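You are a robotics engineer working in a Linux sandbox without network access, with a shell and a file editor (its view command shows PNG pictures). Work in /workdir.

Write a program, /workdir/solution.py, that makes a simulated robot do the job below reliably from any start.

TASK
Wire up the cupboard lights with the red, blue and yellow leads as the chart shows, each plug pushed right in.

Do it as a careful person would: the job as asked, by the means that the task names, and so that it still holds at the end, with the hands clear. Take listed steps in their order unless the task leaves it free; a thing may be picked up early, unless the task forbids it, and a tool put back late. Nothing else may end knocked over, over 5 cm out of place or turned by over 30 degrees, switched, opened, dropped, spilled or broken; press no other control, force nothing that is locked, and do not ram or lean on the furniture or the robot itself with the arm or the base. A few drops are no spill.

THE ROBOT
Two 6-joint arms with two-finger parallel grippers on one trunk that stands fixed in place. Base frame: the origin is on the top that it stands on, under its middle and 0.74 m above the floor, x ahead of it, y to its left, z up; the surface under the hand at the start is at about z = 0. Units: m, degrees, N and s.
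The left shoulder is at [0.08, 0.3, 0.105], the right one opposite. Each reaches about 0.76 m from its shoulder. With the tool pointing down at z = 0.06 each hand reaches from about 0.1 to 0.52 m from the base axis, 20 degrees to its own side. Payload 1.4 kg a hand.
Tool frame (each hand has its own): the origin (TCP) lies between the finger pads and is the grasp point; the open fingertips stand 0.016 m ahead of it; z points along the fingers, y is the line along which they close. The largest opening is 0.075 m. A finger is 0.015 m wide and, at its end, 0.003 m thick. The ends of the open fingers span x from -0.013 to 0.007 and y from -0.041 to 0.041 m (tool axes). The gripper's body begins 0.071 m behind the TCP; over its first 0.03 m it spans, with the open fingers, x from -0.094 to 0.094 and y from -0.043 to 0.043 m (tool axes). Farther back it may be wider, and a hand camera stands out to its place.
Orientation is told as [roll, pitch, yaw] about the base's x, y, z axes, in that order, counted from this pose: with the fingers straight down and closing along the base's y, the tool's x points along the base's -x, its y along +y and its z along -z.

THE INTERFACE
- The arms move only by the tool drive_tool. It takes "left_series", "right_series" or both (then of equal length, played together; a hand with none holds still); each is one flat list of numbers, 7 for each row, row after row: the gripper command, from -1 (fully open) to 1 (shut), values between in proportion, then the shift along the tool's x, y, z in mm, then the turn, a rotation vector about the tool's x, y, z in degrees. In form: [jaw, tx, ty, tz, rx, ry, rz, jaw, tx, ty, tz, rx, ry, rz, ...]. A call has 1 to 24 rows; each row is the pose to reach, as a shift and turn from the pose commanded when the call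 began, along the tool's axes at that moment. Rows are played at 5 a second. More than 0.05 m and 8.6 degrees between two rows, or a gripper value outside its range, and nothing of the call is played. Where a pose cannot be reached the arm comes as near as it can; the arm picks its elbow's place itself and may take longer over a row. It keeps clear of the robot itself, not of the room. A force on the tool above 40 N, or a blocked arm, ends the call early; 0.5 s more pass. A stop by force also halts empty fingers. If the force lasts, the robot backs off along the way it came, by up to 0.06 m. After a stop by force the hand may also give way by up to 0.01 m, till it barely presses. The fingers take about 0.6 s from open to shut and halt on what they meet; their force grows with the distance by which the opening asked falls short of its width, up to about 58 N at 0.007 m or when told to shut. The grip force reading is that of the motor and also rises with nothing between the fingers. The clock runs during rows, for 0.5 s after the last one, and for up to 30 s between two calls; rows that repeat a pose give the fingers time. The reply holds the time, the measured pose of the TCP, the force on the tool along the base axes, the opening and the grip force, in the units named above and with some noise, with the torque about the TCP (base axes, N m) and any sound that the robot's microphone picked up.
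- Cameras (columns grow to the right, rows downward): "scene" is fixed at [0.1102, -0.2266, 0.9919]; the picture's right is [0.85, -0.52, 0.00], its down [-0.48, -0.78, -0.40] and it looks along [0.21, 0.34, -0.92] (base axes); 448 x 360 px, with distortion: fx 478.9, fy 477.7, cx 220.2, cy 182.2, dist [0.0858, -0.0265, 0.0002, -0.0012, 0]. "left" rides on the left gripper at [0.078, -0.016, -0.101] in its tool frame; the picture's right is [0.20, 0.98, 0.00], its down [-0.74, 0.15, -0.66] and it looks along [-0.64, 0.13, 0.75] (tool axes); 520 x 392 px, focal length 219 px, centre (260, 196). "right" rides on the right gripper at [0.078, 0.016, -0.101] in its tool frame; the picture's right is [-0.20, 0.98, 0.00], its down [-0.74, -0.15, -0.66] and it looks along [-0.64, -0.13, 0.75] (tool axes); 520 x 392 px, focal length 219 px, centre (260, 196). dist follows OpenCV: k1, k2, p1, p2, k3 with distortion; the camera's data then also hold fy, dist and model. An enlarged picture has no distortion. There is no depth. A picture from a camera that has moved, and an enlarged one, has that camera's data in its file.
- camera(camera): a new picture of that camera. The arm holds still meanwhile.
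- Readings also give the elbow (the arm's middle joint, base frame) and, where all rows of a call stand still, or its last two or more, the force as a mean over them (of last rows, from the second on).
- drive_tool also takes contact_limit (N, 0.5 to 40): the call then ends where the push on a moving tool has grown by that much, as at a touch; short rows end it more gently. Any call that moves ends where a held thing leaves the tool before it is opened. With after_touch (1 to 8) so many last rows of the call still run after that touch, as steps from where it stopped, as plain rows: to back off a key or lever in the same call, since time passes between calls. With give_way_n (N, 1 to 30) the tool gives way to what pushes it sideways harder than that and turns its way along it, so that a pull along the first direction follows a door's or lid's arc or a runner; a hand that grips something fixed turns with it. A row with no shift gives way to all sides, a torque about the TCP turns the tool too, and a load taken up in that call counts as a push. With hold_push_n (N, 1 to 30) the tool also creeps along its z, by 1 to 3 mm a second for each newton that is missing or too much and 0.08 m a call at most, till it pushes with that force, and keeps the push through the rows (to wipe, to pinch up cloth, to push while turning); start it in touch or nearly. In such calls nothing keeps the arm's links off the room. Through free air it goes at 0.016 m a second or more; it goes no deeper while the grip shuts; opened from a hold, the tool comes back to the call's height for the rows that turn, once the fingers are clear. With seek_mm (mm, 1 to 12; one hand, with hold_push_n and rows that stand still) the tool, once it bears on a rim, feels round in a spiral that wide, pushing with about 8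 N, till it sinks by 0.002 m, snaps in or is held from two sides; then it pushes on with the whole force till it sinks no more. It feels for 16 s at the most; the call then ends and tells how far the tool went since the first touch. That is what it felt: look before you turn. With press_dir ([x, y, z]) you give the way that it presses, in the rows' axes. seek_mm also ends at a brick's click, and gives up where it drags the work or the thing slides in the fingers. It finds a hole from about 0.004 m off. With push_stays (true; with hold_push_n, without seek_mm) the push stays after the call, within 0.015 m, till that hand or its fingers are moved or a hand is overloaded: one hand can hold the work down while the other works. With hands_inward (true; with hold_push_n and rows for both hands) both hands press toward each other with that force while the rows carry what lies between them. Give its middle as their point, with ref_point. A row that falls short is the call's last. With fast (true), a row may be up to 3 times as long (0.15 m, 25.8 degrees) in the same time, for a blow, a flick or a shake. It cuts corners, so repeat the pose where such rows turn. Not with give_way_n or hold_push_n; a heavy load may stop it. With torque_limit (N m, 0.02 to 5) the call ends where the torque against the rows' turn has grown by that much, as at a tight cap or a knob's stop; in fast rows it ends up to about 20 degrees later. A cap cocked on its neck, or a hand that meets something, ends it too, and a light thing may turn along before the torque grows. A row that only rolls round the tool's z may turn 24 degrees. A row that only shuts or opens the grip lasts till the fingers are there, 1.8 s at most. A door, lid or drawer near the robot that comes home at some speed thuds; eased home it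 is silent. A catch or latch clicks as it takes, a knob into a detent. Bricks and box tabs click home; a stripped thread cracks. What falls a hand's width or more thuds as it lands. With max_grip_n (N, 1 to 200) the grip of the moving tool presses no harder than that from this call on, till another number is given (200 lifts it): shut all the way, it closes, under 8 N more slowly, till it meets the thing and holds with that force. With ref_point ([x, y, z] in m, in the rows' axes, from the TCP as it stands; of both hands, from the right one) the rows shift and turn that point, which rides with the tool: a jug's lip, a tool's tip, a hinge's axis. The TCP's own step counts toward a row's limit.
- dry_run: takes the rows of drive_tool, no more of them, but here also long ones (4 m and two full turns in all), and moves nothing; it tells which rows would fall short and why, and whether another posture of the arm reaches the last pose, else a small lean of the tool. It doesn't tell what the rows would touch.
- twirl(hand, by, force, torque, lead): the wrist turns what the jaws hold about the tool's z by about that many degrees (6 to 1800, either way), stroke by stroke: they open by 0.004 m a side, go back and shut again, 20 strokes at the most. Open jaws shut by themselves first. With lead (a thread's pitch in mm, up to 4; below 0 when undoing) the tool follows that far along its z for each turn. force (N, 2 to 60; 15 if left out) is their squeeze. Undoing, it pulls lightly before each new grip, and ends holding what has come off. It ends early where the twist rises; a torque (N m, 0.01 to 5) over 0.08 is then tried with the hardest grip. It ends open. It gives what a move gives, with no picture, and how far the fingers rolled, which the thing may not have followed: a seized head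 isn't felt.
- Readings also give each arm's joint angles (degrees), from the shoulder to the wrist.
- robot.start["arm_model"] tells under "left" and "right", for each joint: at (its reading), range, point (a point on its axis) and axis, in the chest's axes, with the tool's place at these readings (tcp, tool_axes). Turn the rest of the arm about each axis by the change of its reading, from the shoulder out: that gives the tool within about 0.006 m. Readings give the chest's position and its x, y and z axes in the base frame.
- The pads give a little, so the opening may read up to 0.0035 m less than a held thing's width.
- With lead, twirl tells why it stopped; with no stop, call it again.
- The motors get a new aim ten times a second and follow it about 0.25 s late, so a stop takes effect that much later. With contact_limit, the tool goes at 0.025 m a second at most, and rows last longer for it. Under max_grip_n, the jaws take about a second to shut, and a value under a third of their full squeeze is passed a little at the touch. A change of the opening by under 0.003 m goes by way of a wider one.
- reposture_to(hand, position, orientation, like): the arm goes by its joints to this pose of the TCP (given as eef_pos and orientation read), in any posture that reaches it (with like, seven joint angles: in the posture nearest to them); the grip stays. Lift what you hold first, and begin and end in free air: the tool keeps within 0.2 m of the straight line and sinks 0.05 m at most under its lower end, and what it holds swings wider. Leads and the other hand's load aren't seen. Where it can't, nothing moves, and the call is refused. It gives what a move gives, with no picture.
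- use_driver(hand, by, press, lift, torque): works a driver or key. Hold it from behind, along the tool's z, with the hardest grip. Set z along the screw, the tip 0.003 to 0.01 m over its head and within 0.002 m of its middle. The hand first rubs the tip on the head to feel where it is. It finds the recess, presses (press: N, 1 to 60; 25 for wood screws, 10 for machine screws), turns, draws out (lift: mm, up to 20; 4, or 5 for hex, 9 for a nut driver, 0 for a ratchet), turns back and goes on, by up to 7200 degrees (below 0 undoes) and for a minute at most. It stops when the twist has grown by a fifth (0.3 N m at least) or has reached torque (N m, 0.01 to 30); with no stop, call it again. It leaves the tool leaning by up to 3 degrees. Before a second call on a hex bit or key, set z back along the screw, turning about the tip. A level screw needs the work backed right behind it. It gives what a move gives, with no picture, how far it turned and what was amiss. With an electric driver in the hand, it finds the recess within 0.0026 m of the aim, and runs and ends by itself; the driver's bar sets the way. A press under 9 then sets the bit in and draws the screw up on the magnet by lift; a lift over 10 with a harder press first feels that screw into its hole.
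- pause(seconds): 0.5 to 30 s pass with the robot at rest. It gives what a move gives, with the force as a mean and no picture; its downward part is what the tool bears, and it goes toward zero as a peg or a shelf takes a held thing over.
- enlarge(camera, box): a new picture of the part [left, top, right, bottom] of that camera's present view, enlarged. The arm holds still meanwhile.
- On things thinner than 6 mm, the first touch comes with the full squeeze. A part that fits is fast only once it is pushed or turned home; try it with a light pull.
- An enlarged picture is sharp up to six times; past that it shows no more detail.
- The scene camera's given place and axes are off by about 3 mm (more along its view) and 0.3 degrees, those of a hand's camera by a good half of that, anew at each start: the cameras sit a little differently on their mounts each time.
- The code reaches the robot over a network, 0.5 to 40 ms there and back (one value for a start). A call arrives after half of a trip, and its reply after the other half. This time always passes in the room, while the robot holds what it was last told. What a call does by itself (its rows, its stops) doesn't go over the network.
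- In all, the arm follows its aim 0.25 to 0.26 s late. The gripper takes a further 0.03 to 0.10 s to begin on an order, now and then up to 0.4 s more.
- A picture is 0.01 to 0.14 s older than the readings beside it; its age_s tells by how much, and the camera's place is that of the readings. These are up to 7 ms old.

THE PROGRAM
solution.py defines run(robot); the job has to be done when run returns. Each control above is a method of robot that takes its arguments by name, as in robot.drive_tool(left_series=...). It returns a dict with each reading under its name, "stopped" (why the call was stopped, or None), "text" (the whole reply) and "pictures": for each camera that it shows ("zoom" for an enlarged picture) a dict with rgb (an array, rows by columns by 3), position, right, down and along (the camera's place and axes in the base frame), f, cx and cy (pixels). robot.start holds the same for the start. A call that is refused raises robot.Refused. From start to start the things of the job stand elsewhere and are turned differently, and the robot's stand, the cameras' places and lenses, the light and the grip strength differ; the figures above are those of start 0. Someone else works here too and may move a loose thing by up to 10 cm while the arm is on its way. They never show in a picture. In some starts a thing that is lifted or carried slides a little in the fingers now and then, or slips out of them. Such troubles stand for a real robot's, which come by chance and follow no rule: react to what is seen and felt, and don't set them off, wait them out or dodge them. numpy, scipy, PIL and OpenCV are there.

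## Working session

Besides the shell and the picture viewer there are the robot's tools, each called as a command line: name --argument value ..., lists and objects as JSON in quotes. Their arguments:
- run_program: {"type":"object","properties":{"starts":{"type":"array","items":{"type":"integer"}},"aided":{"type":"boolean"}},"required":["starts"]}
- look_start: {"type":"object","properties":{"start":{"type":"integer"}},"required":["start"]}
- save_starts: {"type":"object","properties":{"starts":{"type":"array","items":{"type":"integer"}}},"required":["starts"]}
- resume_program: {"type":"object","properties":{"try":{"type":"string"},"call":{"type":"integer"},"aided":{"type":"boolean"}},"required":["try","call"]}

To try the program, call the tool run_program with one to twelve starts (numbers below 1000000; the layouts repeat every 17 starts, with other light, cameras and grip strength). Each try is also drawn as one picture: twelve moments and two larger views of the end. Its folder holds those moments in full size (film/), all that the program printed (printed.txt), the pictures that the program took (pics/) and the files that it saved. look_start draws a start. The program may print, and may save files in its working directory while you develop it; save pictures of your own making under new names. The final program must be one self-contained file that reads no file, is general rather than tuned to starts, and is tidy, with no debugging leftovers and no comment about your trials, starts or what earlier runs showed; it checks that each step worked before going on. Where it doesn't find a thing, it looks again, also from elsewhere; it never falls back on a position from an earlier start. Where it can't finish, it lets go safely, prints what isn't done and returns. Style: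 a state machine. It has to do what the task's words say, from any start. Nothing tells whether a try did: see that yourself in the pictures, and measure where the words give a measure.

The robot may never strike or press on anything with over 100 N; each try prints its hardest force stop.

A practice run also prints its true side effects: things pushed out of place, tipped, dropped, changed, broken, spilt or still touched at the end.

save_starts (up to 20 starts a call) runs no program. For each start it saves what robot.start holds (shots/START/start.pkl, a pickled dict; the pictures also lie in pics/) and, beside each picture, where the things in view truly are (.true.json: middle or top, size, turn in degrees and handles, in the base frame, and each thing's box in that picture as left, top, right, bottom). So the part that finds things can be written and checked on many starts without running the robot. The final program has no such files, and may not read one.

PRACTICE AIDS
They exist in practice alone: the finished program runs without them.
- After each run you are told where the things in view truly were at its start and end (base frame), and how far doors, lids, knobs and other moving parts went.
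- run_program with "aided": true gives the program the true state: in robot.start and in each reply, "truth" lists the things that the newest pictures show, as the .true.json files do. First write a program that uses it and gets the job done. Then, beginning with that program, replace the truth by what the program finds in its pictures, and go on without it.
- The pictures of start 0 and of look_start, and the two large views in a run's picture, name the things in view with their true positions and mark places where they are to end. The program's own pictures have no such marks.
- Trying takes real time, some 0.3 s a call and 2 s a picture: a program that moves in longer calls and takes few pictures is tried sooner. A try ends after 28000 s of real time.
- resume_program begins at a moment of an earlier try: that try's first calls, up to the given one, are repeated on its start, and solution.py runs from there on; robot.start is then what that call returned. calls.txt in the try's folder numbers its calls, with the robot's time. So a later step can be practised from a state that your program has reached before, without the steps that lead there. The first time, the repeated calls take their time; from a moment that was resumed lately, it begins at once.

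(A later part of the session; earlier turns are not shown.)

View /workdir/v/a.png

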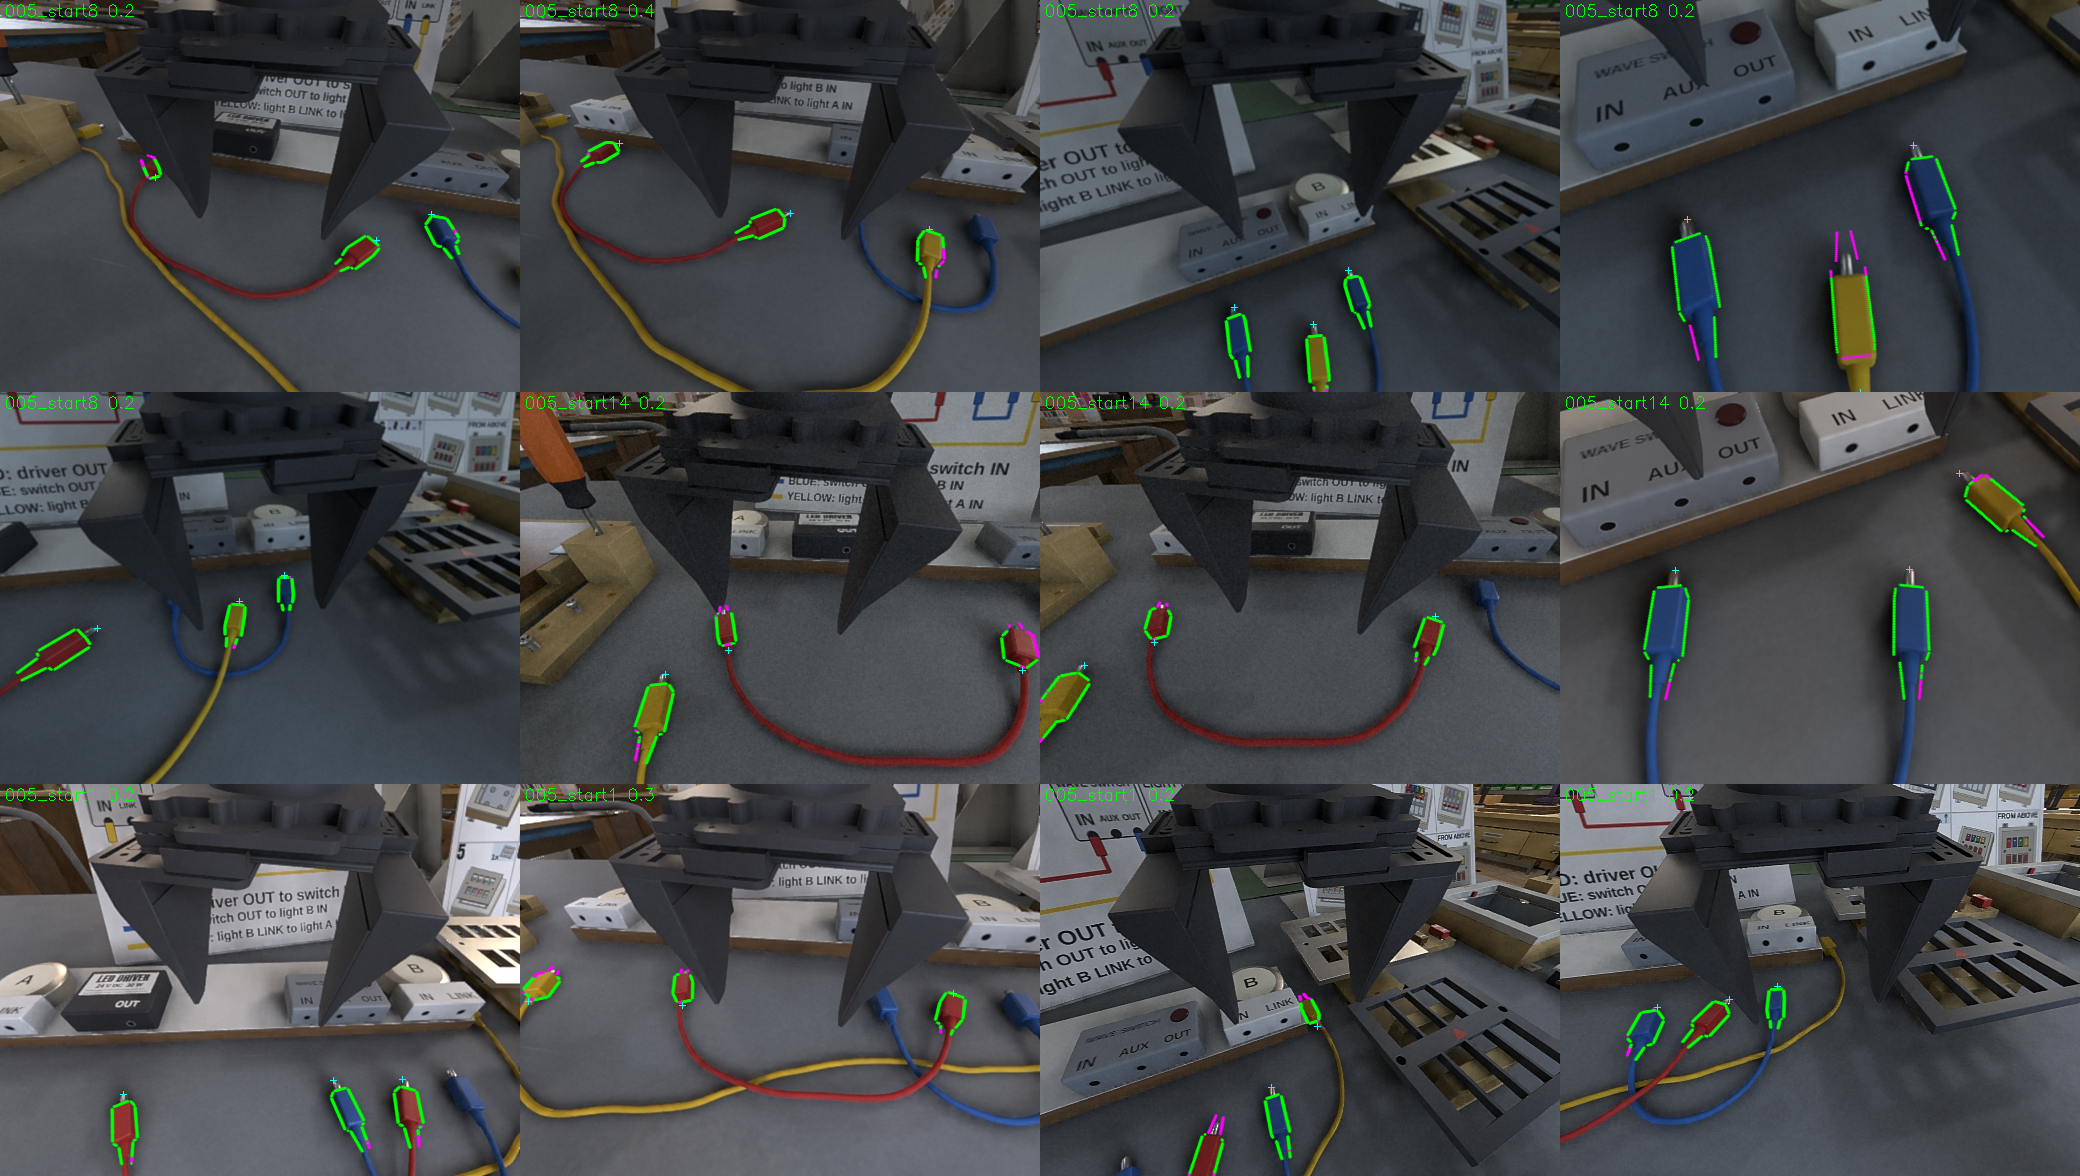

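```bash
cd /workdir && ls -la . src dev && cat src/a_geom.py src/b_board.py
```

```text
.:
total 44
drwxr-xr-x  9 agent agent 4096 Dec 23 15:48 .
drwxr-xr-x 22 root  root  4096 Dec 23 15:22 ..
drwxr-xr-x  2 agent agent 4096 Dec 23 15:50 dev
drwxr-xr-x  2 agent agent 4096 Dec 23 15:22 pics
drwxr-xr-x  8 agent agent 4096 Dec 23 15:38 runs
drwxr-xr-x 19 agent agent 4096 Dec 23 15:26 shots
-rw-r--r--  1 agent agent 5033 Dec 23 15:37 solution.py
drwxr-xr-x  2 agent agent 4096 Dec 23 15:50 src
drwxr-xr-x  3 agent agent 4096 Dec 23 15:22 start0
drwxr-xr-x  2 agent agent 4096 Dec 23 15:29 v

dev:
total 72
drwxr-xr-x 2 agent agent 4096 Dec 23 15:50 .
drwxr-xr-x 9 agent agent 4096 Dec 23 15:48 ..
-rw-r--r-- 1 agent agent 1445 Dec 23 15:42 ba0.py
-rw-r--r-- 1 agent agent 1413 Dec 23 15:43 ba1.py
-rw-r--r-- 1 agent agent 1436 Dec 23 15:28 base.py
-rw-r--r-- 1 agent agent  832 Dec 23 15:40 cam.py
-rw-r--r-- 1 agent agent 1156 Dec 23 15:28 e1.py
-rw-r--r-- 1 agent agent 1231 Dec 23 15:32 e2.py
-rw-r--r-- 1 agent agent 1215 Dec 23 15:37 e3.py
-rw-r--r-- 1 agent agent 2230 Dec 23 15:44 fk1.py
-rw-r--r-- 1 agent agent  616 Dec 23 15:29 grid.py
-rw-r--r-- 1 agent agent 1391 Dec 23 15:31 kin.py
-rw-r--r-- 1 agent agent  962 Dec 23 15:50 lib.py
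-rw-r--r-- 1 agent agent  991 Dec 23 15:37 mv.py
-rw-r--r-- 1 agent agent  953 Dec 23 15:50 plugcal.py
-rw-r--r-- 1 agent agent 8567 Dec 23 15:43 track.py

src:
total 32
drwxr-xr-x 2 agent agent  4096 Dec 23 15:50 .
drwxr-xr-x 9 agent agent  4096 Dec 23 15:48 ..
-rw-r--r-- 1 agent agent  3838 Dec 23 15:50 a_geom.py
-rw-r--r-- 1 agent agent 10539 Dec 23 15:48 b_board.py
-rw-r--r-- 1 agent agent  7706 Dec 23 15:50 c_plug.py
import cv2
import numpy as np
from scipy.spatial.transform import Rotation

MM = 1e-3
DEG = np.pi / 180
X, Y, Z = np.eye(3)
HANDS = ("left", "right")


# ---------------------------------------------------------------- geometry

def turn(vector):
    return cv2.Rodrigues(np.asarray(vector, float))[0]


def turn_vector(matrix):
    return Rotation.from_matrix(matrix).as_rotvec()


def skew(v):
    return np.array([[0, -v[2], v[1]], [v[2], 0, -v[0]], [-v[1], v[0], 0]])


def norm(v):
    return np.linalg.norm(v, axis=-1)


def wrap(angle):
    return (angle + np.pi) % (2 * np.pi) - np.pi


def spread(shift, angle):
    """Covariance of a pose with these standard deviations."""
    return np.diag(np.r_[np.ones(3) * shift, np.ones(3) * angle] ** 2)


def pointing(yaw=0.0, pitch=0.0, roll=0.0):
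    """Tool axes, counted from fingers straight down; a negative pitch points them ahead."""
    return turn(Z * yaw) @ turn(Y * pitch) @ turn(X * roll) @ np.diag([-1.0, 1.0, -1.0])


class Pose:
    """A place p and axes R. A step is a shift and a turn about p, both in the outer frame."""

    def __init__(self, p, R=np.eye(3)):
        self.p, self.R = np.array(p, float), np.array(R, float)

    def __matmul__(self, other):
        if isinstance(other, Pose):
            return Pose(self.p + self.R @ other.p, self.R @ other.R)
        return self.p + np.asarray(other, float) @ self.R.T

    def inverse(self):
        return Pose(-self.p @ self.R, self.R.T)

    def shifted(self, shift):
        return Pose(self.p + shift, self.R)

    def stepped(self, step):
        return Pose(self.p + step[:3], turn(step[3:]) @ self.R)

    def step_to(self, other):
        return np.r_[other.p - self.p, turn_vector(other.R @ self.R.T)]

    @property
    def heading(self):
        return np.arctan2(self.R[1, 0], self.R[0, 0])


class View:
    """A picture and the pose of the camera that took it."""

    def __init__(self, picture, pose):
        self.rgb = picture["rgb"].astype(np.float32)
        self.gray = self.rgb.mean(axis=2)
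        self.f = picture["f"]
        self.centre = np.array([picture["cx"], picture["cy"]])
        self.size = np.array(self.gray.shape[::-1])
        self.pose = pose
        self.marks = 0
        self.tints = {}

    def depth(self, points):
        return (points - self.pose.p) @ self.pose.R[:, 2]

    def project(self, points):
        d = (points - self.pose.p) @ self.pose.R
        return self.centre + self.f * d[..., :2] / np.maximum(d[..., 2:], MM)

    def hit(self, pixels, height):
        """Where the rays of these pixels meet a level plane; far away where they don't."""
        flat = (np.asarray(pixels, float) - self.centre) / self.f
        rays = np.concatenate([flat, np.ones_like(flat[..., :1])], axis=-1) @ self.pose.R.T
        return self.pose.p + rays * (height - self.pose.p[2]) / np.minimum(rays[..., 2:], -1e-3)

    def sample(self, image, pixels):
        at = (pixels - 0.5).astype(np.float32)
        return cv2.remap(image, at[..., 0], at[..., 1], cv2.INTER_LINEAR, borderMode=cv2.BORDER_REPLICATE)

    def shows(self, pixels, margin=0):
        return np.all((pixels > margin) & (pixels < self.size - margin), axis=-1)

    def slope(self, point):
        """How a point's pixel changes as the point shifts."""
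        d = (point - self.pose.p) @ self.pose.R
        return self.f / d[2] * np.array([[1, 0, -d[0] / d[2]], [0, 1, -d[1] / d[2]]]) @ self.pose.R.T

    def camera_slope(self, point):
        """How a point's pixel changes as the camera steps."""
        slope = self.slope(point)
        return np.hstack([-slope, slope @ skew(point - self.pose.p)])


def camera_pose(picture):
    axes = np.array([picture["right"], picture["down"], picture["along"]], float).T
    return Pose(picture["position"], Rotation.from_matrix(axes).as_matrix())


# ---------------------------------------------------------------- the board
# All planning is done in the board's frame: x = 0 is the plane of the socket faces, +x leads
# into the sockets, y runs along the board to the left and z = 0 is the bench. Sizes are in mm.

SOCKET_HEIGHT = 29.0
SOCKETS = {
    "light A IN": 234.0, "light A LINK": 198.0, "driver OUT": 87.0, "switch IN": -81.0,
    "switch AUX": -113.0, "switch OUT": -145.0, "light B IN": -199.0, "light B LINK": -235.0,
}
CHART = (
    ("red", "driver OUT", "switch IN"),
    ("blue", "switch OUT", "light B IN"),
    ("yellow", "light B LINK", "light A IN"),
)
BOARD_BOXES = np.array([  # lowest and highest corner of the plank and of what stands on it
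    [[-3, -260, 0], [103, 260, 18]],
    [[0, 180, 18], [90, 252, 43]],
    [[0, 64, 18], [60, 144, 47]],
    [[0, -161, 18], [48, -65, 43]],
    [[0, -253, 18], [90, -181, 43]],
]) * MM
DOTS = 10  # per mm, in the drawings of the marks


def socket_place(name):
    return np.array([0.0, SOCKETS[name], SOCKET_HEIGHT]) * MM


def arc(x, y, rx, ry, start, end):
    angles = np.linspace(start, end, 17) * DEG
    return list(zip(x + rx * np.cos(angles), y + ry * np.sin(angles)))


def stem(x):
    return [(x, -0.2), (x, 1.2)]


LETTERS = {  # width and strokes, in letter heights
    "A": (1.050, [[(.1, -.1), (.49, 1)], [(.56, 1), (.95, -.1)], [(.3, .335), (.75, .335)]]),
    "B": (1.050, [stem(.2), [(.2, .93), *arc(.58, .725, .24, .205, 90, -90), (.2, .52)],
                  [*arc(.62, .295, .26, .225, 90, -90), (.2, .07)]]),
    "C": (1.050, [arc(.56, .5, .4, .43, 35, 325)]),
    "H": (1.050, [stem(.2), stem(.85), [(.2, .51), (.85, .51)]]),
    "I": (0.404, [stem(.2)]),
    "K": (1.050, [stem(.2), [(.28, .42), (.98, 1.12)], [(.48, .55), (1, -.1)]]),
    "L": (0.888, [[(.2, 1.2), (.2, .07), (.76, .07)]]),
    "N": (1.050, [stem(.19), stem(.86), [(.25, 1), (.8, 0)]]),
    "O": (1.131, [arc(.565, .5, .4, .43, 0, 360)]),
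    "S": (0.969, [arc(.48, .73, .29, .2, 20, 270) + arc(.49, .29, .32, .22, 90, -165)]),
    "T": (0.888, [[(.444, -.2), (.444, .93)], [(.1, .93), (.79, .93)]]),
    "U": (1.050, [[(.19, 1.2), *arc(.525, .38, .335, .31, 180, 360), (.86, 1.2)]]),
    "W": (1.372, [[(.08, 1.1), (.35, 0), (.686, .95), (1.02, 0), (1.29, 1.1)]]),
    "X": (0.969, [[(.06, -.1), (.87, 1.1)], [(.1, 1.1), (.91, -.1)]]),
}


def draw_word(word, height):
    size = height * DOTS
    length = sum(LETTERS[c][0] for c in word) * size
    image = np.zeros((int(size + 4 * DOTS), int(length + 2 * DOTS)), np.uint8)
    middle = (np.array(image.shape[::-1]) - 1) / 2
    pen = middle + [-length / 2, size / 2]
    for letter in word:
        width, strokes = LETTERS[letter]
        lines = [np.round((np.array(s) * [size, -size] + pen) * 16).astype(np.int32) for s in strokes]
        cv2.polylines(image, lines, False, 255, round(0.18 * size), cv2.LINE_AA, 4)
        pen = pen + [width * size, 0]
    band = np.clip(size / 2 + 0.5 - abs(np.arange(len(image)) - middle[1]), 0, 1)
    return image * band[:, None] / 255


def grid(half):
    steps = (np.arange(2 * half * DOTS) + 0.5) / DOTS - half
    return np.meshgrid(steps, -steps)


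def draw_disc(radius, half):
    return np.clip((radius - np.hypot(*grid(half))) * DOTS + 0.5, 0, 1)


class Mark:
    """A flat pattern on the board, on a top face or (up = Z) on a socket face."""

    def __init__(self, place, image, up=X):
        self.place = np.array(place, float) * MM
        self.image = image.astype(np.float32)
        self.right, self.up = -Y, up

    def find(self, view, reach, least, most=1):
        """Pixels within reach of the expected one that look like the mark, with their scores."""
        sight = view.pose.p - self.place
        expected = view.project(self.place)
        if (sight @ np.cross(self.right, self.up) < 0.22 * norm(sight)
                or view.depth(self.place) < 30 * MM or not view.shows(expected, -reach)):
            return []
        scale = norm(view.project(self.place + MM * np.array([self.right, self.up])) - expected)
        extent = np.array(self.image.shape[::-1]) / DOTS
        if min(extent * scale) < 4.5:
            return []
        size = np.clip(np.round(extent * scale * (1.5 if reach < 12 else 1)), 7, 90).astype(int)
        pitch = extent / size
        blur = 0.9 * DOTS / scale
        pattern = cv2.GaussianBlur(self.image, (0, 0), blur[0], sigmaY=blur[1], borderType=cv2.BORDER_REPLICATE)
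        pattern = cv2.resize(pattern, tuple(size), interpolation=cv2.INTER_AREA)
        border = (np.minimum(reach / scale, 1.3 * reach / scale[0]) / pitch).astype(int) + 2
        across, down = ((np.arange(n + 2 * b) + 0.5 - n / 2 - b) * d for n, b, d in zip(size, border, pitch))
        pixels = view.project(self.place + MM * (across[None, :, None] * self.right - down[:, None, None] * self.up))
        score = cv2.matchTemplate(view.sample(view.gray, pixels), pattern, cv2.TM_CCOEFF_NORMED)
        seen, (w, h) = view.shows(pixels), size - 1
        whole = seen[:-h, :-w] & seen[h:, :-w] & seen[:-h, w:] & seen[h:, w:]
        whole = cv2.erode(whole.astype(np.uint8), np.ones((3, 3)), borderValue=0) > 0
        peaks = whole & (score > least) & (score == cv2.dilate(score, np.ones((5, 5))))
        found = []
        for i, j in sorted(zip(*np.nonzero(peaks)), key=lambda at: -score[at])[:most]:
            offset = (np.array([j, i]) + summit(score[i - 1:i + 2, j - 1:j + 2]) - border) * pitch * MM
            found.append((view.project(self.place + offset[0] * self.right - offset[1] * self.up), score[i, j]))
        return found


def summit(n):
    """Where a 3 by 3 block of values peaks, from its middle."""
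    n = n.astype(float)
    mixed = (n[2, 2] + n[0, 0] - n[0, 2] - n[2, 0]) / 4
    curve = np.array([[n[1, 2] + n[1, 0] - 2 * n[1, 1], mixed], [mixed, n[2, 1] + n[0, 1] - 2 * n[1, 1]]])
    slope = np.array([n[1, 2] - n[1, 0], n[2, 1] - n[0, 1]]) / 2
    return np.clip(-np.linalg.solve(curve - 1e-6 * np.eye(2), slope), -1, 1)


def board_marks():
    marks = [Mark((9.7, 87.2, 46.6), draw_word("OUT", 6.95)), Mark((33.65, -145.8, 42.6), -draw_disc(7.8, 10))]
    words = [("IN", 8.7, (9.7, -80.7, 42.6)), ("AUX", 6.85, (9.7, -112.7, 42.6)),
             ("OUT", 6.95, (9.7, -144.7, 42.6)), ("SWITCH", 5.4, (33.7, -114.1, 42.6))]
    for lamp, y in (("A", 216.0), ("B", -217.0)):
        words += [("IN", 8.7, (9.7, y + 18.3, 42.6)), ("LI", 7.95, (9.7, y - 9.45, 42.6)),
                  ("NK", 7.95, (9.7, y - 23.1, 42.6)), (lamp, 15.2, (56.6, y + 0.2, 38.9))]
    marks += [Mark(place, -draw_word(word, height)) for word, height, place in words]
    hole, rim = draw_disc(3.2, 6), draw_disc(3.9, 6) - draw_disc(3.2, 6)
    looks = {"light": -hole - 0.3 * rim, "switch": -hole + 0.3 * rim, "driver": rim - 0.2 * hole}
    marks += [Mark((0, y, SOCKET_HEIGHT), looks[name.split()[0]], Z) for name, y in SOCKETS.items()]
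    across, up = grid(3)
    marks += [Mark((x, y, 46.4), (across * side > 0) & (up * end > 0))  # corners of the driver's label
              for side, y in ((1, 139.05), (-1, 70.75)) for end, x in ((1, 23.25), (-1, 53.6))]
    return marks


MARKS = board_marks()


def consistent_matches(view, doubt):
    """The best set of matches that a single camera pose explains, and its score."""
    found = []
    for index, mark in enumerate(MARKS):
        if view.depth(mark.place) > 30 * MM:
            slope = view.camera_slope(mark.place)
            reach = min(3 * np.sqrt(np.linalg.eigvalsh(slope @ doubt @ slope.T)[1]) + 3, 130)
            found += [(index, slope, pixel, pixel - view.project(mark.place), score)
                      for pixel, score in mark.find(view, reach, 0.6, 3)]
    if not found:
        return [], 0
    ids, slopes, pixels, errors, scores = map(np.array, zip(*found))
    noise = np.eye(2) * (0.8 + view.f / 500) ** 2
    best, best_total = [], 0
    for k in np.argsort(-scores)[:25]:
        step, rest, chosen, total, free = np.zeros(6), doubt, [], 0, np.ones(len(ids), bool)
        while True:
            scatter = slopes @ rest @ slopes.transpose(0, 2, 1) + noise
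            misses = errors - slopes @ step
            odd = np.einsum("ni,ni->n", misses, np.linalg.solve(scatter, misses[..., None])[..., 0])
            worth = 40 * (scores - 0.5) - odd / 2 - np.log(np.linalg.det(scatter) / np.linalg.det(noise)) / 2
            worth[~free | (odd > 12)] = -99
            if chosen:
                k = worth.argmax()
                if worth[k] < 0:
                    break
            gain = rest @ slopes[k].T @ np.linalg.inv(scatter[k])
            step, rest = step + gain @ misses[k], rest - gain @ slopes[k] @ rest
            chosen.append(k)
            total += worth[k]
            free &= ids != ids[k]
        if total > best_total:
            best, best_total = chosen, total
    return [(MARKS[ids[k]], pixels[k]) for k in best], best_total


def fit_camera(view, matches, expected, doubt):
    """Moves the view's camera to explain the matches; returns their information and gradient."""
    prior = np.linalg.inv(doubt)
    for tolerance in (400, 400, 9, 9, 9, 9):
        information, gradient = np.zeros((6, 6)), np.zeros(6)
        for mark, pixel in matches:
            slope, miss = view.camera_slope(mark.place), pixel - view.project(mark.place)
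            variance = 0.15 ** 2 + (view.f * 0.04 * MM / norm(mark.place - view.pose.p)) ** 2
            weight = 1 / (variance + miss @ miss / tolerance)
            information += weight * slope.T @ slope
            gradient += weight * slope.T @ miss
        step = np.linalg.solve(information + prior, gradient - prior @ expected.step_to(view.pose))
        view.pose = view.pose.stepped(step)
    return information, gradient - information @ step


def sight_board(view, doubt, fewest=4):
    """Corrects the view's pose by the board's marks. Returns what fit_camera does, or None."""
    expected = view.pose
    matches, _ = consistent_matches(view, doubt)
    zoom = max(1, view.f / 400)
    for reach in (4, 2):
        if len(matches) < fewest:
            break
        fit_camera(view, matches, expected, doubt)
        matches = [(mark, pixel) for mark in MARKS for pixel, _ in mark.find(view, reach * zoom, 0.78)]
    if len(matches) >= fewest:
        result = fit_camera(view, matches, expected, doubt)
        view.marks = sum(norm(pixel - view.project(mark.place)) < 0.8 * zoom for mark, pixel in matches)
        if view.marks >= fewest:
            return result
    view.pose = expected
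    return None
```

```bash
cd /workdir && cat src/c_plug.py dev/lib.py dev/base.py dev/kin.py dev/mv.py
```

```text
# ---------------------------------------------------------------- the plugs
# A plug's frame lies in the middle of the body's front face, with x along the pin.

PLUG_WIDTH, PLUG_LENGTH, PLUG_ROUNDING = 13.0 * MM, 26.0 * MM, 1.5 * MM
PIN_LENGTH = 10.0 * MM
BOOT_LENGTH, BOOT_RADII = 14.0 * MM, (4.6 * MM, 2.8 * MM)
COLOURS = ("red", "blue", "yellow")


def tint(view, colour):
    """How strongly each pixel has the colour, and the mask of those that have it."""
    if colour not in view.tints:
        grey = np.median((view.rgb[::4, ::4] + 4) / (view.gray[::4, ::4, None] + 4), axis=(0, 1))
        r, g, b = cv2.split(cv2.GaussianBlur(view.rgb / np.clip(grey, 0.85, 1.15).astype(np.float32), (0, 0), 0.6))
        if colour == "red":
            strength = r - (g + b) / 2
            mask = (strength > 0.5 * r + 5) & (g - b < 0.15 * r + 3)
        elif colour == "blue":
            strength = b - r
            mask = (strength > 0.45 * b + 6) & (b > 1.25 * g)
        else:
            strength = (r + g) / 2 - b
            mask = (g - b > 0.62 * g + 5) & (g > 0.68 * r) & (g < 1.05 * r)
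        view.tints[colour] = strength, mask.astype(np.float32)
    return view.tints[colour]


def plug_outline(view, plug):
    """Points on the plug's outline: their places, pixels, outward normals and part (0 body, 1 boot)."""
    side = PLUG_WIDTH / 2 - PLUG_ROUNDING
    corners = plug @ [(x, y, z) for x in (-PLUG_ROUNDING, PLUG_ROUNDING - PLUG_LENGTH)
                      for y in (-side, side) for z in (-side, side)]
    pixels = view.project(corners)
    hull = cv2.convexHull(pixels.astype(np.float32), returnPoints=False).ravel()
    scale = view.f / view.depth(corners[0])
    boot = plug @ [(-PLUG_LENGTH, 0, 0), (-PLUG_LENGTH - BOOT_LENGTH, 0, 0)]
    edges = [(corners[[i, j]], (PLUG_ROUNDING,) * 2, 0) for i, j in zip(hull, np.roll(hull, -1))]
    edges += [(boot, BOOT_RADII, 1), (boot[::-1], BOOT_RADII[::-1], 1)]
    pieces = []
    for ends, radii, part in edges:
        along = np.diff(view.project(ends), axis=0)[0]
        count = int(np.clip(norm(along) / scale / (0.7 * MM), 1, 40))
        share = (np.arange(count) + 0.5) / count
        places = ends[0] + share[:, None] * (ends[1] - ends[0])
        normal = np.array([along[1], -along[0]]) / (norm(along) + 1e-9)
        sight = (view.project(places) - view.centre) @ normal / view.f
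        reach = np.interp(share, (0, 1), radii) * view.f / view.depth(places) * np.hypot(1, sight)
        pieces.append((places, view.project(places) + reach[:, None] * normal, np.tile(normal, (count, 1)),
                       np.full(count, part)))
    places, outline, normals, parts = map(np.concatenate, zip(*pieces))
    shapes = [cv2.convexHull(outline[parts == part].astype(np.float32)) for part in (1, 0)]
    free = np.array([cv2.pointPolygonTest(shapes[part], tuple(pixel), True) < -1.2 * MM * scale
                     for pixel, part in zip(outline, parts)])
    return places[free], outline[free], normals[free], parts[free]


def search_plug(view, colour, guesses, reach):
    """The guess, shifted across the line of sight by up to reach, whose outline fits the colour best."""
    mask = tint(view, colour)[1]
    steps = np.arange(-reach, reach + 1e-9, MM)
    shifts = np.stack(np.meshgrid(steps, steps), axis=-1).reshape(-1, 2)
    best = (-1, None)
    for guess in guesses:
        _, outline, normals, _ = plug_outline(view, guess)
        scale = view.f / view.depth(guess.p)
        pixels = outline[None, ::2] + scale * shifts[:, None]
        gap = normals[::2] * max(1.2 * MM * scale, 1)
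        score = ((view.sample(mask, pixels - gap) - view.sample(mask, pixels + gap)) * view.shows(pixels)).mean(axis=1)
        if score.max() > best[0]:
            best = (score.max(), guess.shifted(view.pose.R[:, :2] @ shifts[score.argmax()]))
    return best


def outline_misses(view, colour, plug, reach):
    """The outline's points that meet an edge of the colour, and how far outside that edge lies."""
    strength, mask = tint(view, colour)
    places, outline, normals, parts = plug_outline(view, plug)
    scale = view.f / view.depth(plug.p)
    reach = max(reach * scale, 2.5)
    steps = np.arange(-reach - 2, reach + 2.01, 0.25)
    pixels = outline[:, None] + steps[None, :, None] * normals[:, None]
    profile, inside = view.sample(strength, pixels), view.sample(mask, pixels)
    drop = profile[:, :-16] - profile[:, 16:]
    at = (drop * (inside[:, :-16] > 0.5) * (inside[:, 16:] < 0.5)).argmax(axis=1)
    rows = np.arange(len(at))
    window = profile[rows[:, None], at[:, None] + np.arange(17)]
    height = np.maximum(drop[rows, at], 1e-3)
    share = np.clip((window - window[:, -1:]) / height[:, None], 0, 1)
    misses = steps[at] + 0.25 * (share.sum(axis=1) - 0.5)
    met = (inside[rows, at] > 0.5) & (inside[rows, at + 16] < 0.5) & (height > 6) & view.shows(outline, reach)
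    return places, outline, normals, parts, misses, met


def fit_plug(view, colour, start, expected, doubt):
    """Fits a plug's outline to the picture. Returns its pose, covariance and the share that fits."""
    plug, prior = start, np.linalg.inv(doubt)
    for reach in np.array([2.5, 2, 1.5, 1, 0.7, 0.7, 0.7]) * MM:
        places, outline, normals, parts, misses, met = outline_misses(view, colour, plug, reach)
        scale = view.f / view.depth(plug.p)
        slopes = normals @ view.slope(plug @ (-X * PLUG_LENGTH / 2))
        slopes = (view.f * normals @ view.pose.R[:, :2].T
                  - np.outer(((outline - view.centre) * normals).sum(axis=1), view.pose.R[:, 2])) / view.depth(places)[:, None]
        slopes = np.hstack([slopes, np.cross(places - plug.p, slopes)])
        noise = max(0.25 * reach * scale, 0.5)
        weights = met / (noise ** 2 + misses ** 2) / (1 + misses ** 2 / (2 * noise) ** 2) / 3
        information = prior + slopes.T @ (weights[:, None] * slopes)
        plug = plug.stepped(np.linalg.solve(information, slopes.T @ (weights * misses) - prior @ expected.step_to(plug)))
    good = met & (abs(misses) < max(0.4 * MM * scale, 0.8))
    return plug, np.linalg.inv(information), good.mean()


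def lying(place, heading):
    return Pose([place[0], place[1], PLUG_WIDTH / 2], turn(Z * heading))


LYING_DOUBT = np.diag(np.r_[20 * MM, 20 * MM, 0.5 * MM, 4 * DEG, 1.5 * DEG, 30 * DEG] ** 2)


def find_plugs(view, colour):
    """The plugs of a colour that lie on the bench, as (pose, share of the outline that fits)."""
    mask = cv2.morphologyEx(tint(view, colour)[1], cv2.MORPH_CLOSE, np.ones((3, 3))).astype(np.uint8)
    thickness = cv2.distanceTransform(mask, cv2.DIST_L2, 5)
    rows, columns = np.nonzero((thickness > 1.9) & (thickness == cv2.dilate(thickness, np.ones((5, 5)))))
    places = view.hit(np.c_[columns, rows] + 0.5, PLUG_WIDTH / 2)
    radii = thickness[rows, columns] * view.depth(places) / view.f
    plugs, tried = [], []
    for k in np.argsort(-radii):
        place = places[k]
        if (not 4.5 * MM < radii[k] < 13 * MM or not -0.33 < place[0] < 0.16 or abs(place[1]) > 0.42
                or any(norm(place - other) < 16 * MM for other in tried)):
            continue
        tried.append(place)
        guesses = [lying(place + turn(Z * heading) @ X * PLUG_LENGTH / 2, heading) for heading in np.arange(0, 360, 15) * DEG]
        score, guess = search_plug(view, colour, guesses, 7 * MM)
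        if score > 0.4:
            start = lying(view.hit(view.project(guess.p), PLUG_WIDTH / 2), guess.heading)
            plug, _, share = fit_plug(view, colour, start, start, LYING_DOUBT)
            if share > 0.4 and all(norm(plug.p - other.p) > 8 * MM for other, _ in plugs):
                plugs.append((plug, share))
    return plugs

import glob,pickle,sys,time,json
exec(''.join(open(f).read() for f in sorted(glob.glob('/workdir/src/[a-y]_*.py'))),globals())
np.set_printoptions(precision=2,suppress=True,linewidth=200)
def draw_plug(im,view,plug,colour=None,k=1):
    if colour: pl,o,n,parts,mis,met=outline_misses(view,colour,plug,.7*MM)
    else: pl,o,n,parts=plug_outline(view,plug); met=np.ones(len(o),bool)
    for p,m in zip(o,met): cv2.circle(im,tuple(np.round((p*k-.5)*16).astype(int)),12,(0,255,0) if m else (255,0,255),-1,cv2.LINE_AA,4)
    p=view.project(plug@(X*PIN_LENGTH)); cv2.drawMarker(im,tuple(np.round(p*k-.5).astype(int)),(0,255,255),cv2.MARKER_CROSS,6)
def tile(ims,cols,out='v/a.png'):
    ims=list(ims)
    while len(ims)%cols: ims.append(ims[0]*0)
    cv2.imwrite(out,np.vstack([np.hstack(ims[i:i+cols]) for i in range(0,len(ims),cols)])[...,::-1])
def label(im,t):
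    im=np.ascontiguousarray(im[::-1,::-1]); cv2.putText(im,str(t),(4,16),0,.55,(0,255,0),1); return im
import numpy as np, pickle, time
from scipy.spatial.transform import Rotation as Rot
R0=np.diag([-1.,1,-1])
def rpy(r,p,y): return Rot.from_euler('xyz',[r,p,y],degrees=True).as_matrix()@R0
class Rob:
    def __init__(s,robot):
        s.r=robot; s.last=robot.start; s.log=[('start',{},robot.start)]; s.jaw={'left':-1,'right':-1}
    def call(s,name,**k):
        t=time.time()
        o=getattr(s.r,name)(**k); s.log.append((name,k,o))
        if 'left_eef_pos' in o: s.last=o
        return o
    def pose(s,h): return np.array(s.last[h+'_eef_pos']),rpy(*s.last[h+'_orientation'])
    def rel(s,h,d,rv=(0,0,0),jaw=None,step=0.04,hold=0,**k):
        p,R=s.pose(h)
        if jaw is not None: s.jaw[h]=jaw
        d=R.T@np.array(d,float); rv=R.T@np.array(rv,float)
        n=int(max(1,np.ceil(np.linalg.norm(d)/step),np.ceil(np.linalg.norm(rv)/7)))
        rows=[]
        for i in list(range(1,n+1))+[n]*hold: rows+=[s.jaw[h],*(d*1000*i/n),*(rv*i/n)]
        return s.call('drive_tool',**{h+'_series':[float(x) for x in rows]},**k)
    def go(s,h,pos,Rt,**k):
        p,R=s.pose(h)
        return s.rel(h,np.array(pos)-p,Rot.from_matrix(Rt@R.T).as_rotvec(degrees=True),**k)
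    def show(s,h,tag=''):
        o=s.last; print(tag,o['clock'],o[h+'_eef_pos'],o[h+'_orientation'],o[h+'_contact_force'],o[h+'_finger_gap'],o[h+'_joint angles'],o['stopped'],list(o.get('pictures',{})))
    def save(s): pickle.dump(s.log,open('log.pkl','wb'))
import numpy as np
from scipy.spatial.transform import Rotation as Rot
class Kin:
    def __init__(s,start,h):
        m=start['arm_model'][h]; s.idx=[0,1,3,4,5,6]
        s.at=np.array(m['at'])[s.idx]; s.rng=np.array(m['range'])[s.idx]
        c=np.array(start['chest position'])
        s.pt=np.array(m['point'])[s.idx]+c; s.ax=np.array(m['axis'])[s.idx]; s.ax/=np.linalg.norm(s.ax,axis=1)[:,None]
        s.p0=np.array(m['tcp'])+c; s.R0=Rot.from_matrix(np.array(m['tool_axes']).T).as_matrix()
    def fk(s,q,jac=False):
        R=np.eye(3); t=np.zeros(3); P=[];A=[]
        for i in range(6):
            P.append(R@s.pt[i]+t); A.append(R@s.ax[i])
            Ri=Rot.from_rotvec(s.ax[i]*np.radians(q[i]-s.at[i])).as_matrix()
            t=t+R@(s.pt[i]-Ri@s.pt[i]); R=R@Ri
        p=R@s.p0+t; Rt=R@s.R0
        if not jac: return p,Rt
        P=np.array(P);A=np.array(A)
        return p,Rt,np.vstack([np.cross(A,p-P).T,A.T])
    def ik(s,p,R,q=None):
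        q=s.at.copy() if q is None else np.array(q,float)
        for _ in range(60):
            pp,RR,J=s.fk(q,True)
            e=np.r_[p-pp,Rot.from_matrix(R@RR.T).as_rotvec()]
            dq=np.degrees(np.linalg.solve(J.T@J+1e-6*np.eye(6),J.T@e))
            q+=dq*min(1,15/max(1e-9,abs(dq).max()))
            if abs(dq).max()<1e-4: break
        return q
    def margin(s,q): return min((q-s.rng[:,0]).min(),(s.rng[:,1]-q).min())
class Mover(Rob):
    def __init__(s,robot):
        super().__init__(robot); s.cmd={h:s.pose(h) for h in('left','right')}; s.cmds=[]
        s.K={h:Kin(robot.start,h) for h in('left','right')}
    def call(s,name,**k):
        o=super().call(name,**k)
        s.log[-1]=s.log[-1]+(dict(s.cmd),)
        return o
    def to(s,h,p,R,jaw=None,step=0.025,hold=0,**k):
        cp,cR=s.cmd[h]
        if jaw is not None: s.jaw[h]=jaw
        d=cR.T@(np.array(p)-cp); rv=Rot.from_matrix(cR.T@R).as_rotvec(degrees=True)
        n=int(min(24-hold,max(1,np.ceil(np.linalg.norm(d)/step),np.ceil(np.linalg.norm(rv)/6))))
        rows=[]
        for i in list(range(1,n+1))+[n]*hold: rows+=[s.jaw[h],*(d*1000*i/n),*(rv*i/n)]
        s.cmd[h]=(np.array(p),R)
        o=s.call('drive_tool',**{h+'_series':[float(x) for x in rows]},**k)
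        if o['stopped'] or 'out of reach' in o['text']: print('!!',o['stopped'],[l for l in o['text'].split('\n') if 'reach' in l]); s.cmd[h]=s.pose(h)
        return o
```

```bash
cd /workdir && cat dev/plugcal.py dev/ba0.py dev/e3.py dev/grid.py; ls runs runs/*; ls -la /tmp/*.pkl; cat shots/0/pics/*left*.true.json | head -80
```

```text
import sys; sys.path.insert(0,'dev')
import ba0,pickle
OLD=pickle.load(open('/tmp/all.pkl','rb'))
import lib; from lib import *
S=[]; ims=[]
for o in OLD:
    if len(o.obs)<7 or o.cam=='scene': continue
    v=View(dict(rgb=o.rgb,f=o.f,cx=o.cx,cy=o.cy),Pose(o.c,o.R))
    if sight_board(v,spread(3*MM,1*DEG)) is None: print('no board'); continue
    t=time.time()
    im=o.rgb.copy(); n=0
    for c in COLOURS:
        for p,sh in find_plugs(v,c):
            S.append((o.run,v,c,p,sh)); draw_plug(im,v,p,c); n+=1
    if n>=3: ims.append(label(im,'%s %.1f'%(o.run,time.time()-t)))
tile(ims[::max(1,len(ims)//12)][:12],4)
G={}
for run,v,c,p,sh in S:
    for k in G:
        if k[:2]==(run,c) and norm(G[k][0][1].p-p.p)<.012: G[k].append((v,p,sh)); break
    else: G[(run,c,len(G))]=[(v,p,sh)]
for k,g in G.items():
    a=np.array([[*(p.p*1000),p.heading/DEG,sh] for v,p,sh in g]); print(k,len(g),a.mean(0),a.std(0))
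pickle.dump(G,open('/tmp/G.pkl','wb'))
import sys,time; sys.path.insert(0,'dev')
from track import *; import pickle
np.set_printoptions(precision=1,suppress=True,linewidth=200)
M=marks()
def views(run):
    out=[]
    for e in pickle.load(open(f'runs/{run}/log.pkl','rb')):
        if 'left_eef_pos' in e[2]: last=e[2]
        for c,p in e[2].get('pictures',{}).items():
            v=View(p); v.cam=e[1].get('camera',c); v.read=last; v.run=run; v.cmd=e[3] if len(e)>3 else None
            if v.cam!='scene' or c=='zoom': out.append(v)
    return out
def toboard(v,b):
    Rb=Rot.from_euler('z',b[2],degrees=True).as_matrix(); v.c=Rb.T@(v.c0-[b[0],b[1],0]); v.R=Rb.T@v.R0
if __name__=='__main__':
  ALL=[]
  for run,b in(('005_start8',(.3672,.0631,0)),('005_start14',(.383,.074,0)),('005_start1',(.37,.07,0)),('004_start3',(.38,.065,0)),('003_start0',(.385,.07,0))):
    for v in views(run):
        toboard(v,b); c,R=v.c.copy(),v.R.copy()
        P=np.diag(np.r_[[.012]*3,[np.radians(.5 if v.cam=='scene' else 3)]*3]**2)
        t=time.time(); obs,Q=locate(v,M,P); v.obs=obs
        e=[np.linalg.norm(o[1]-v.proj(o[0].p)) for o in obs]
        if run=='005_start8' or 0: print(run,v.cam,int(v.f),len(obs),'%.2f %.2f'%(np.mean(e or [0]),np.mean([o[2] for o in obs] or [0])),(v.c-c)*1000,Rot.from_matrix(v.R@R.T).as_rotvec(degrees=True),'%.2fs'%(time.time()-t))
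        ALL.append(v)
    print(run,[len(v.obs) for v in ALL if v.run==run])
  pickle.dump(ALL,open('/tmp/all.pkl','wb'))
def run(robot):
    b=Mover(robot)
    sc=robot.start['pictures']['scene']
    def zoom(cam,pic,P,w):
        d=np.array(P)-pic['position']; u=pic['cx']+pic['f']*(d@pic['right'])/(d@pic['along']); v=pic['cy']+pic['f']*(d@pic['down'])/(d@pic['along'])
        H,W=pic['rgb'].shape[:2]; hh=w*H/W
        u=np.clip(u,w/2,W-w/2); v=np.clip(v,hh/2,H-hh/2)
        return b.call('enlarge',camera=cam,box=[int(u-w/2),int(v-hh/2),int(u+w/2),int(v+hh/2)])
    zoom('scene',sc,[0.39,0.3,0.16],110)
    b.to('left',[0.22,0.27,0.13],rpy(0,0,0)); b.to('right',[0.22,-0.33,0.13],rpy(0,0,0))
    b.to('left',[0.22,0.36,0.13],rpy(0,0,0))
    for y in (0.25,0.12,-0.03,-0.15): zoom('scene',sc,[0.41,y,0.02],90)
    b.to('left',[0.22,0.27,0.13],rpy(0,0,0))
    def shots(h):
        b.call('camera',camera=h)
        b.call('enlarge',camera=h,box=[130,0,390,196])
    for h,s,ys in (('left',1,(0.27,0.2,0.12,0.03)),('right',-1,(-0.17,-0.1,-0.03))):
        for y in ys:
            for x,z,pi,ya in ((0.41,0.10,-12,0),(0.38,0.075,-25,15),(0.33,0.11,-5,-15),(0.26,0.06,-10,0)):
                if y>0.25 and ya<0: ya=10
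                b.to(h,[x,y,z],rpy(0,pi,ya)); shots(h)
        b.to(h,[0.22,s*0.25,0.13],rpy(0,0,0))
    b.save()
import sys,cv2,numpy as np,glob
def grid(files,out,cols=3,rot=True,scale=1):
    ims=[]
    for f in files:
        im=cv2.imread(f)
        if rot: im=im[::-1,::-1].copy()
        im=cv2.resize(im,(int(520*scale),int(392*scale)),interpolation=cv2.INTER_CUBIC if scale>1 else cv2.INTER_AREA)
        cv2.putText(im,f.split('/')[-1][:-4],(4,16),0,0.55,(0,255,0),1); ims.append(im)
    while len(ims)%cols: ims.append(ims[0]*0)
    cv2.imwrite(out,np.vstack([np.hstack(ims[i:i+cols]) for i in range(0,len(ims),cols)]))
if __name__=='__main__':
    grid(sys.argv[3:],'v/g.png',int(sys.argv[1]),True,float(sys.argv[2]))
runs:
002_start1
003_start0
004_start3
005_start1
005_start14
005_start8

runs/002_start1:
pics

runs/003_start0:
calls.txt
film
film.png
log.pkl
pics
printed.txt
solution.py

runs/004_start3:
calls.txt
film
film.png
log.pkl
pics
printed.txt
solution.py

runs/005_start1:
calls.txt
film
film.png
log.pkl
pics
printed.txt
solution.py

runs/005_start14:
calls.txt
film
film.png
log.pkl
pics
printed.txt
solution.py

runs/005_start8:
calls.txt
film
film.png
log.pkl
pics
printed.txt
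solution.py
-rw-r--r-- 1 agent agent 652373390 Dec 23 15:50 /tmp/G.pkl
-rw-r--r-- 1 agent agent 413920143 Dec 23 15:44 /tmp/all.pkl
-rw-r--r-- 1 agent agent 305804446 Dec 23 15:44 /tmp/ba.pkl
{"time_s": 0.0, "things": [{"name": "red link lead", "centre": [0.28, 0.033, 0.003], "corners": [[0.313, 0.139, 0.007], [0.285, 0.121, 0.002], [0.291, -0.047, 0.002], [0.328, -0.068, 0.007]], "top_z": 0.007}, {"name": "red plug", "centre": [0.332, 0.148, 0.007], "size": [0.013, 0.013, 0.046], "yaw": -128.0, "tilt": 90, "foot_top_z": [0.0, 0.013], "box": [68, 0, 97, 24]}, {"name": "red plug", "centre": [0.347, -0.076, 0.007], "size": [0.013, 0.013, 0.046], "yaw": 162.0, "tilt": 90, "foot_top_z": [0.0, 0.013]}, {"name": "blue link lead", "centre": [0.248, -0.019, 0.005], "corners": [[0.249, 0.015, 0.005], [0.228, -0.047, 0.002], [0.262, -0.078, 0.007], [0.299, 0.012, 0.008]], "top_z": 0.008}, {"name": "blue plug", "centre": [0.319, 0.006, 0.007], "size": [0.013, 0.013, 0.046], "yaw": 162.0, "tilt": 87, "foot_top_z": [0.0, 0.015]}, {"name": "blue plug", "centre": [0.28, -0.089, 0.007], "size": [0.013, 0.013, 0.046], "yaw": 50.0, "tilt": 90, "foot_top_z": [0.0, 0.013]}, {"name": "yellow link lead", "centre": [0.2, 0.052, 0.002], "corners": [[0.229, 0.307, 0.007], [0.172, 0.266, 0.002], [0.24, -0.157, 0.002], [0.313, -0.176, 0.007]], "top_z": 0.007}, {"name": "yellow plug", "centre": [0.249, 0.312, 0.007], "size": [0.013, 0.013, 0.046], "yaw": -137.0, "tilt": 90, "foot_top_z": [0.0, 0.013]}, {"name": "yellow plug", "centre": [0.333, -0.174, 0.007], "size": [0.013, 0.013, 0.046], "yaw": 161.0, "tilt": 90, "foot_top_z": [0.0, 0.013]}, {"name": "steel face plate", "centre": [0.472, -0.297, 0.04], "size": [0.148, 0.148, 0.008], "yaw": -92.0, "tilt": 0, "foot_top_z": [0.036, 0.044]}, {"name":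 "orange cross screwdriver", "centre": [0.341, 0.395, 0.093], "size": [0.029, 0.029, 0.174], "yaw": 0.0, "tilt": 1, "foot_top_z": [0.006, 0.18], "box": [419, 83, 520, 183]}, {"name": "grid frame", "centre": [0.297, -0.297, 0.04], "size": [0.132, 0.128, 0.008], "yaw": -88.0, "tilt": 0, "foot_top_z": [0.036, 0.044]}, {"name": "brown fuse carrier", "centre": [0.457, -0.421, 0.016], "size": [0.014, 0.027, 0.021], "yaw": -90.0, "tilt": 0, "foot_top_z": [0.005, 0.026]}, {"name": "red fuse carrier", "centre": [0.457, -0.465, 0.016], "size": [0.014, 0.027, 0.021], "yaw": -90.0, "tilt": 0, "foot_top_z": [0.005, 0.026]}, {"name": "brown fuse carrier", "centre": [0.513, -0.465, 0.016], "size": [0.014, 0.027, 0.021], "yaw": -90.0, "tilt": 0, "foot_top_z": [0.005, 0.026]}, {"name": "white fuse module", "centre": [0.302, -0.528, 0.018], "size": [0.026, 0.052, 0.036], "yaw": -85.0, "tilt": 0, "foot_top_z": [0.0, 0.036]}]}
```

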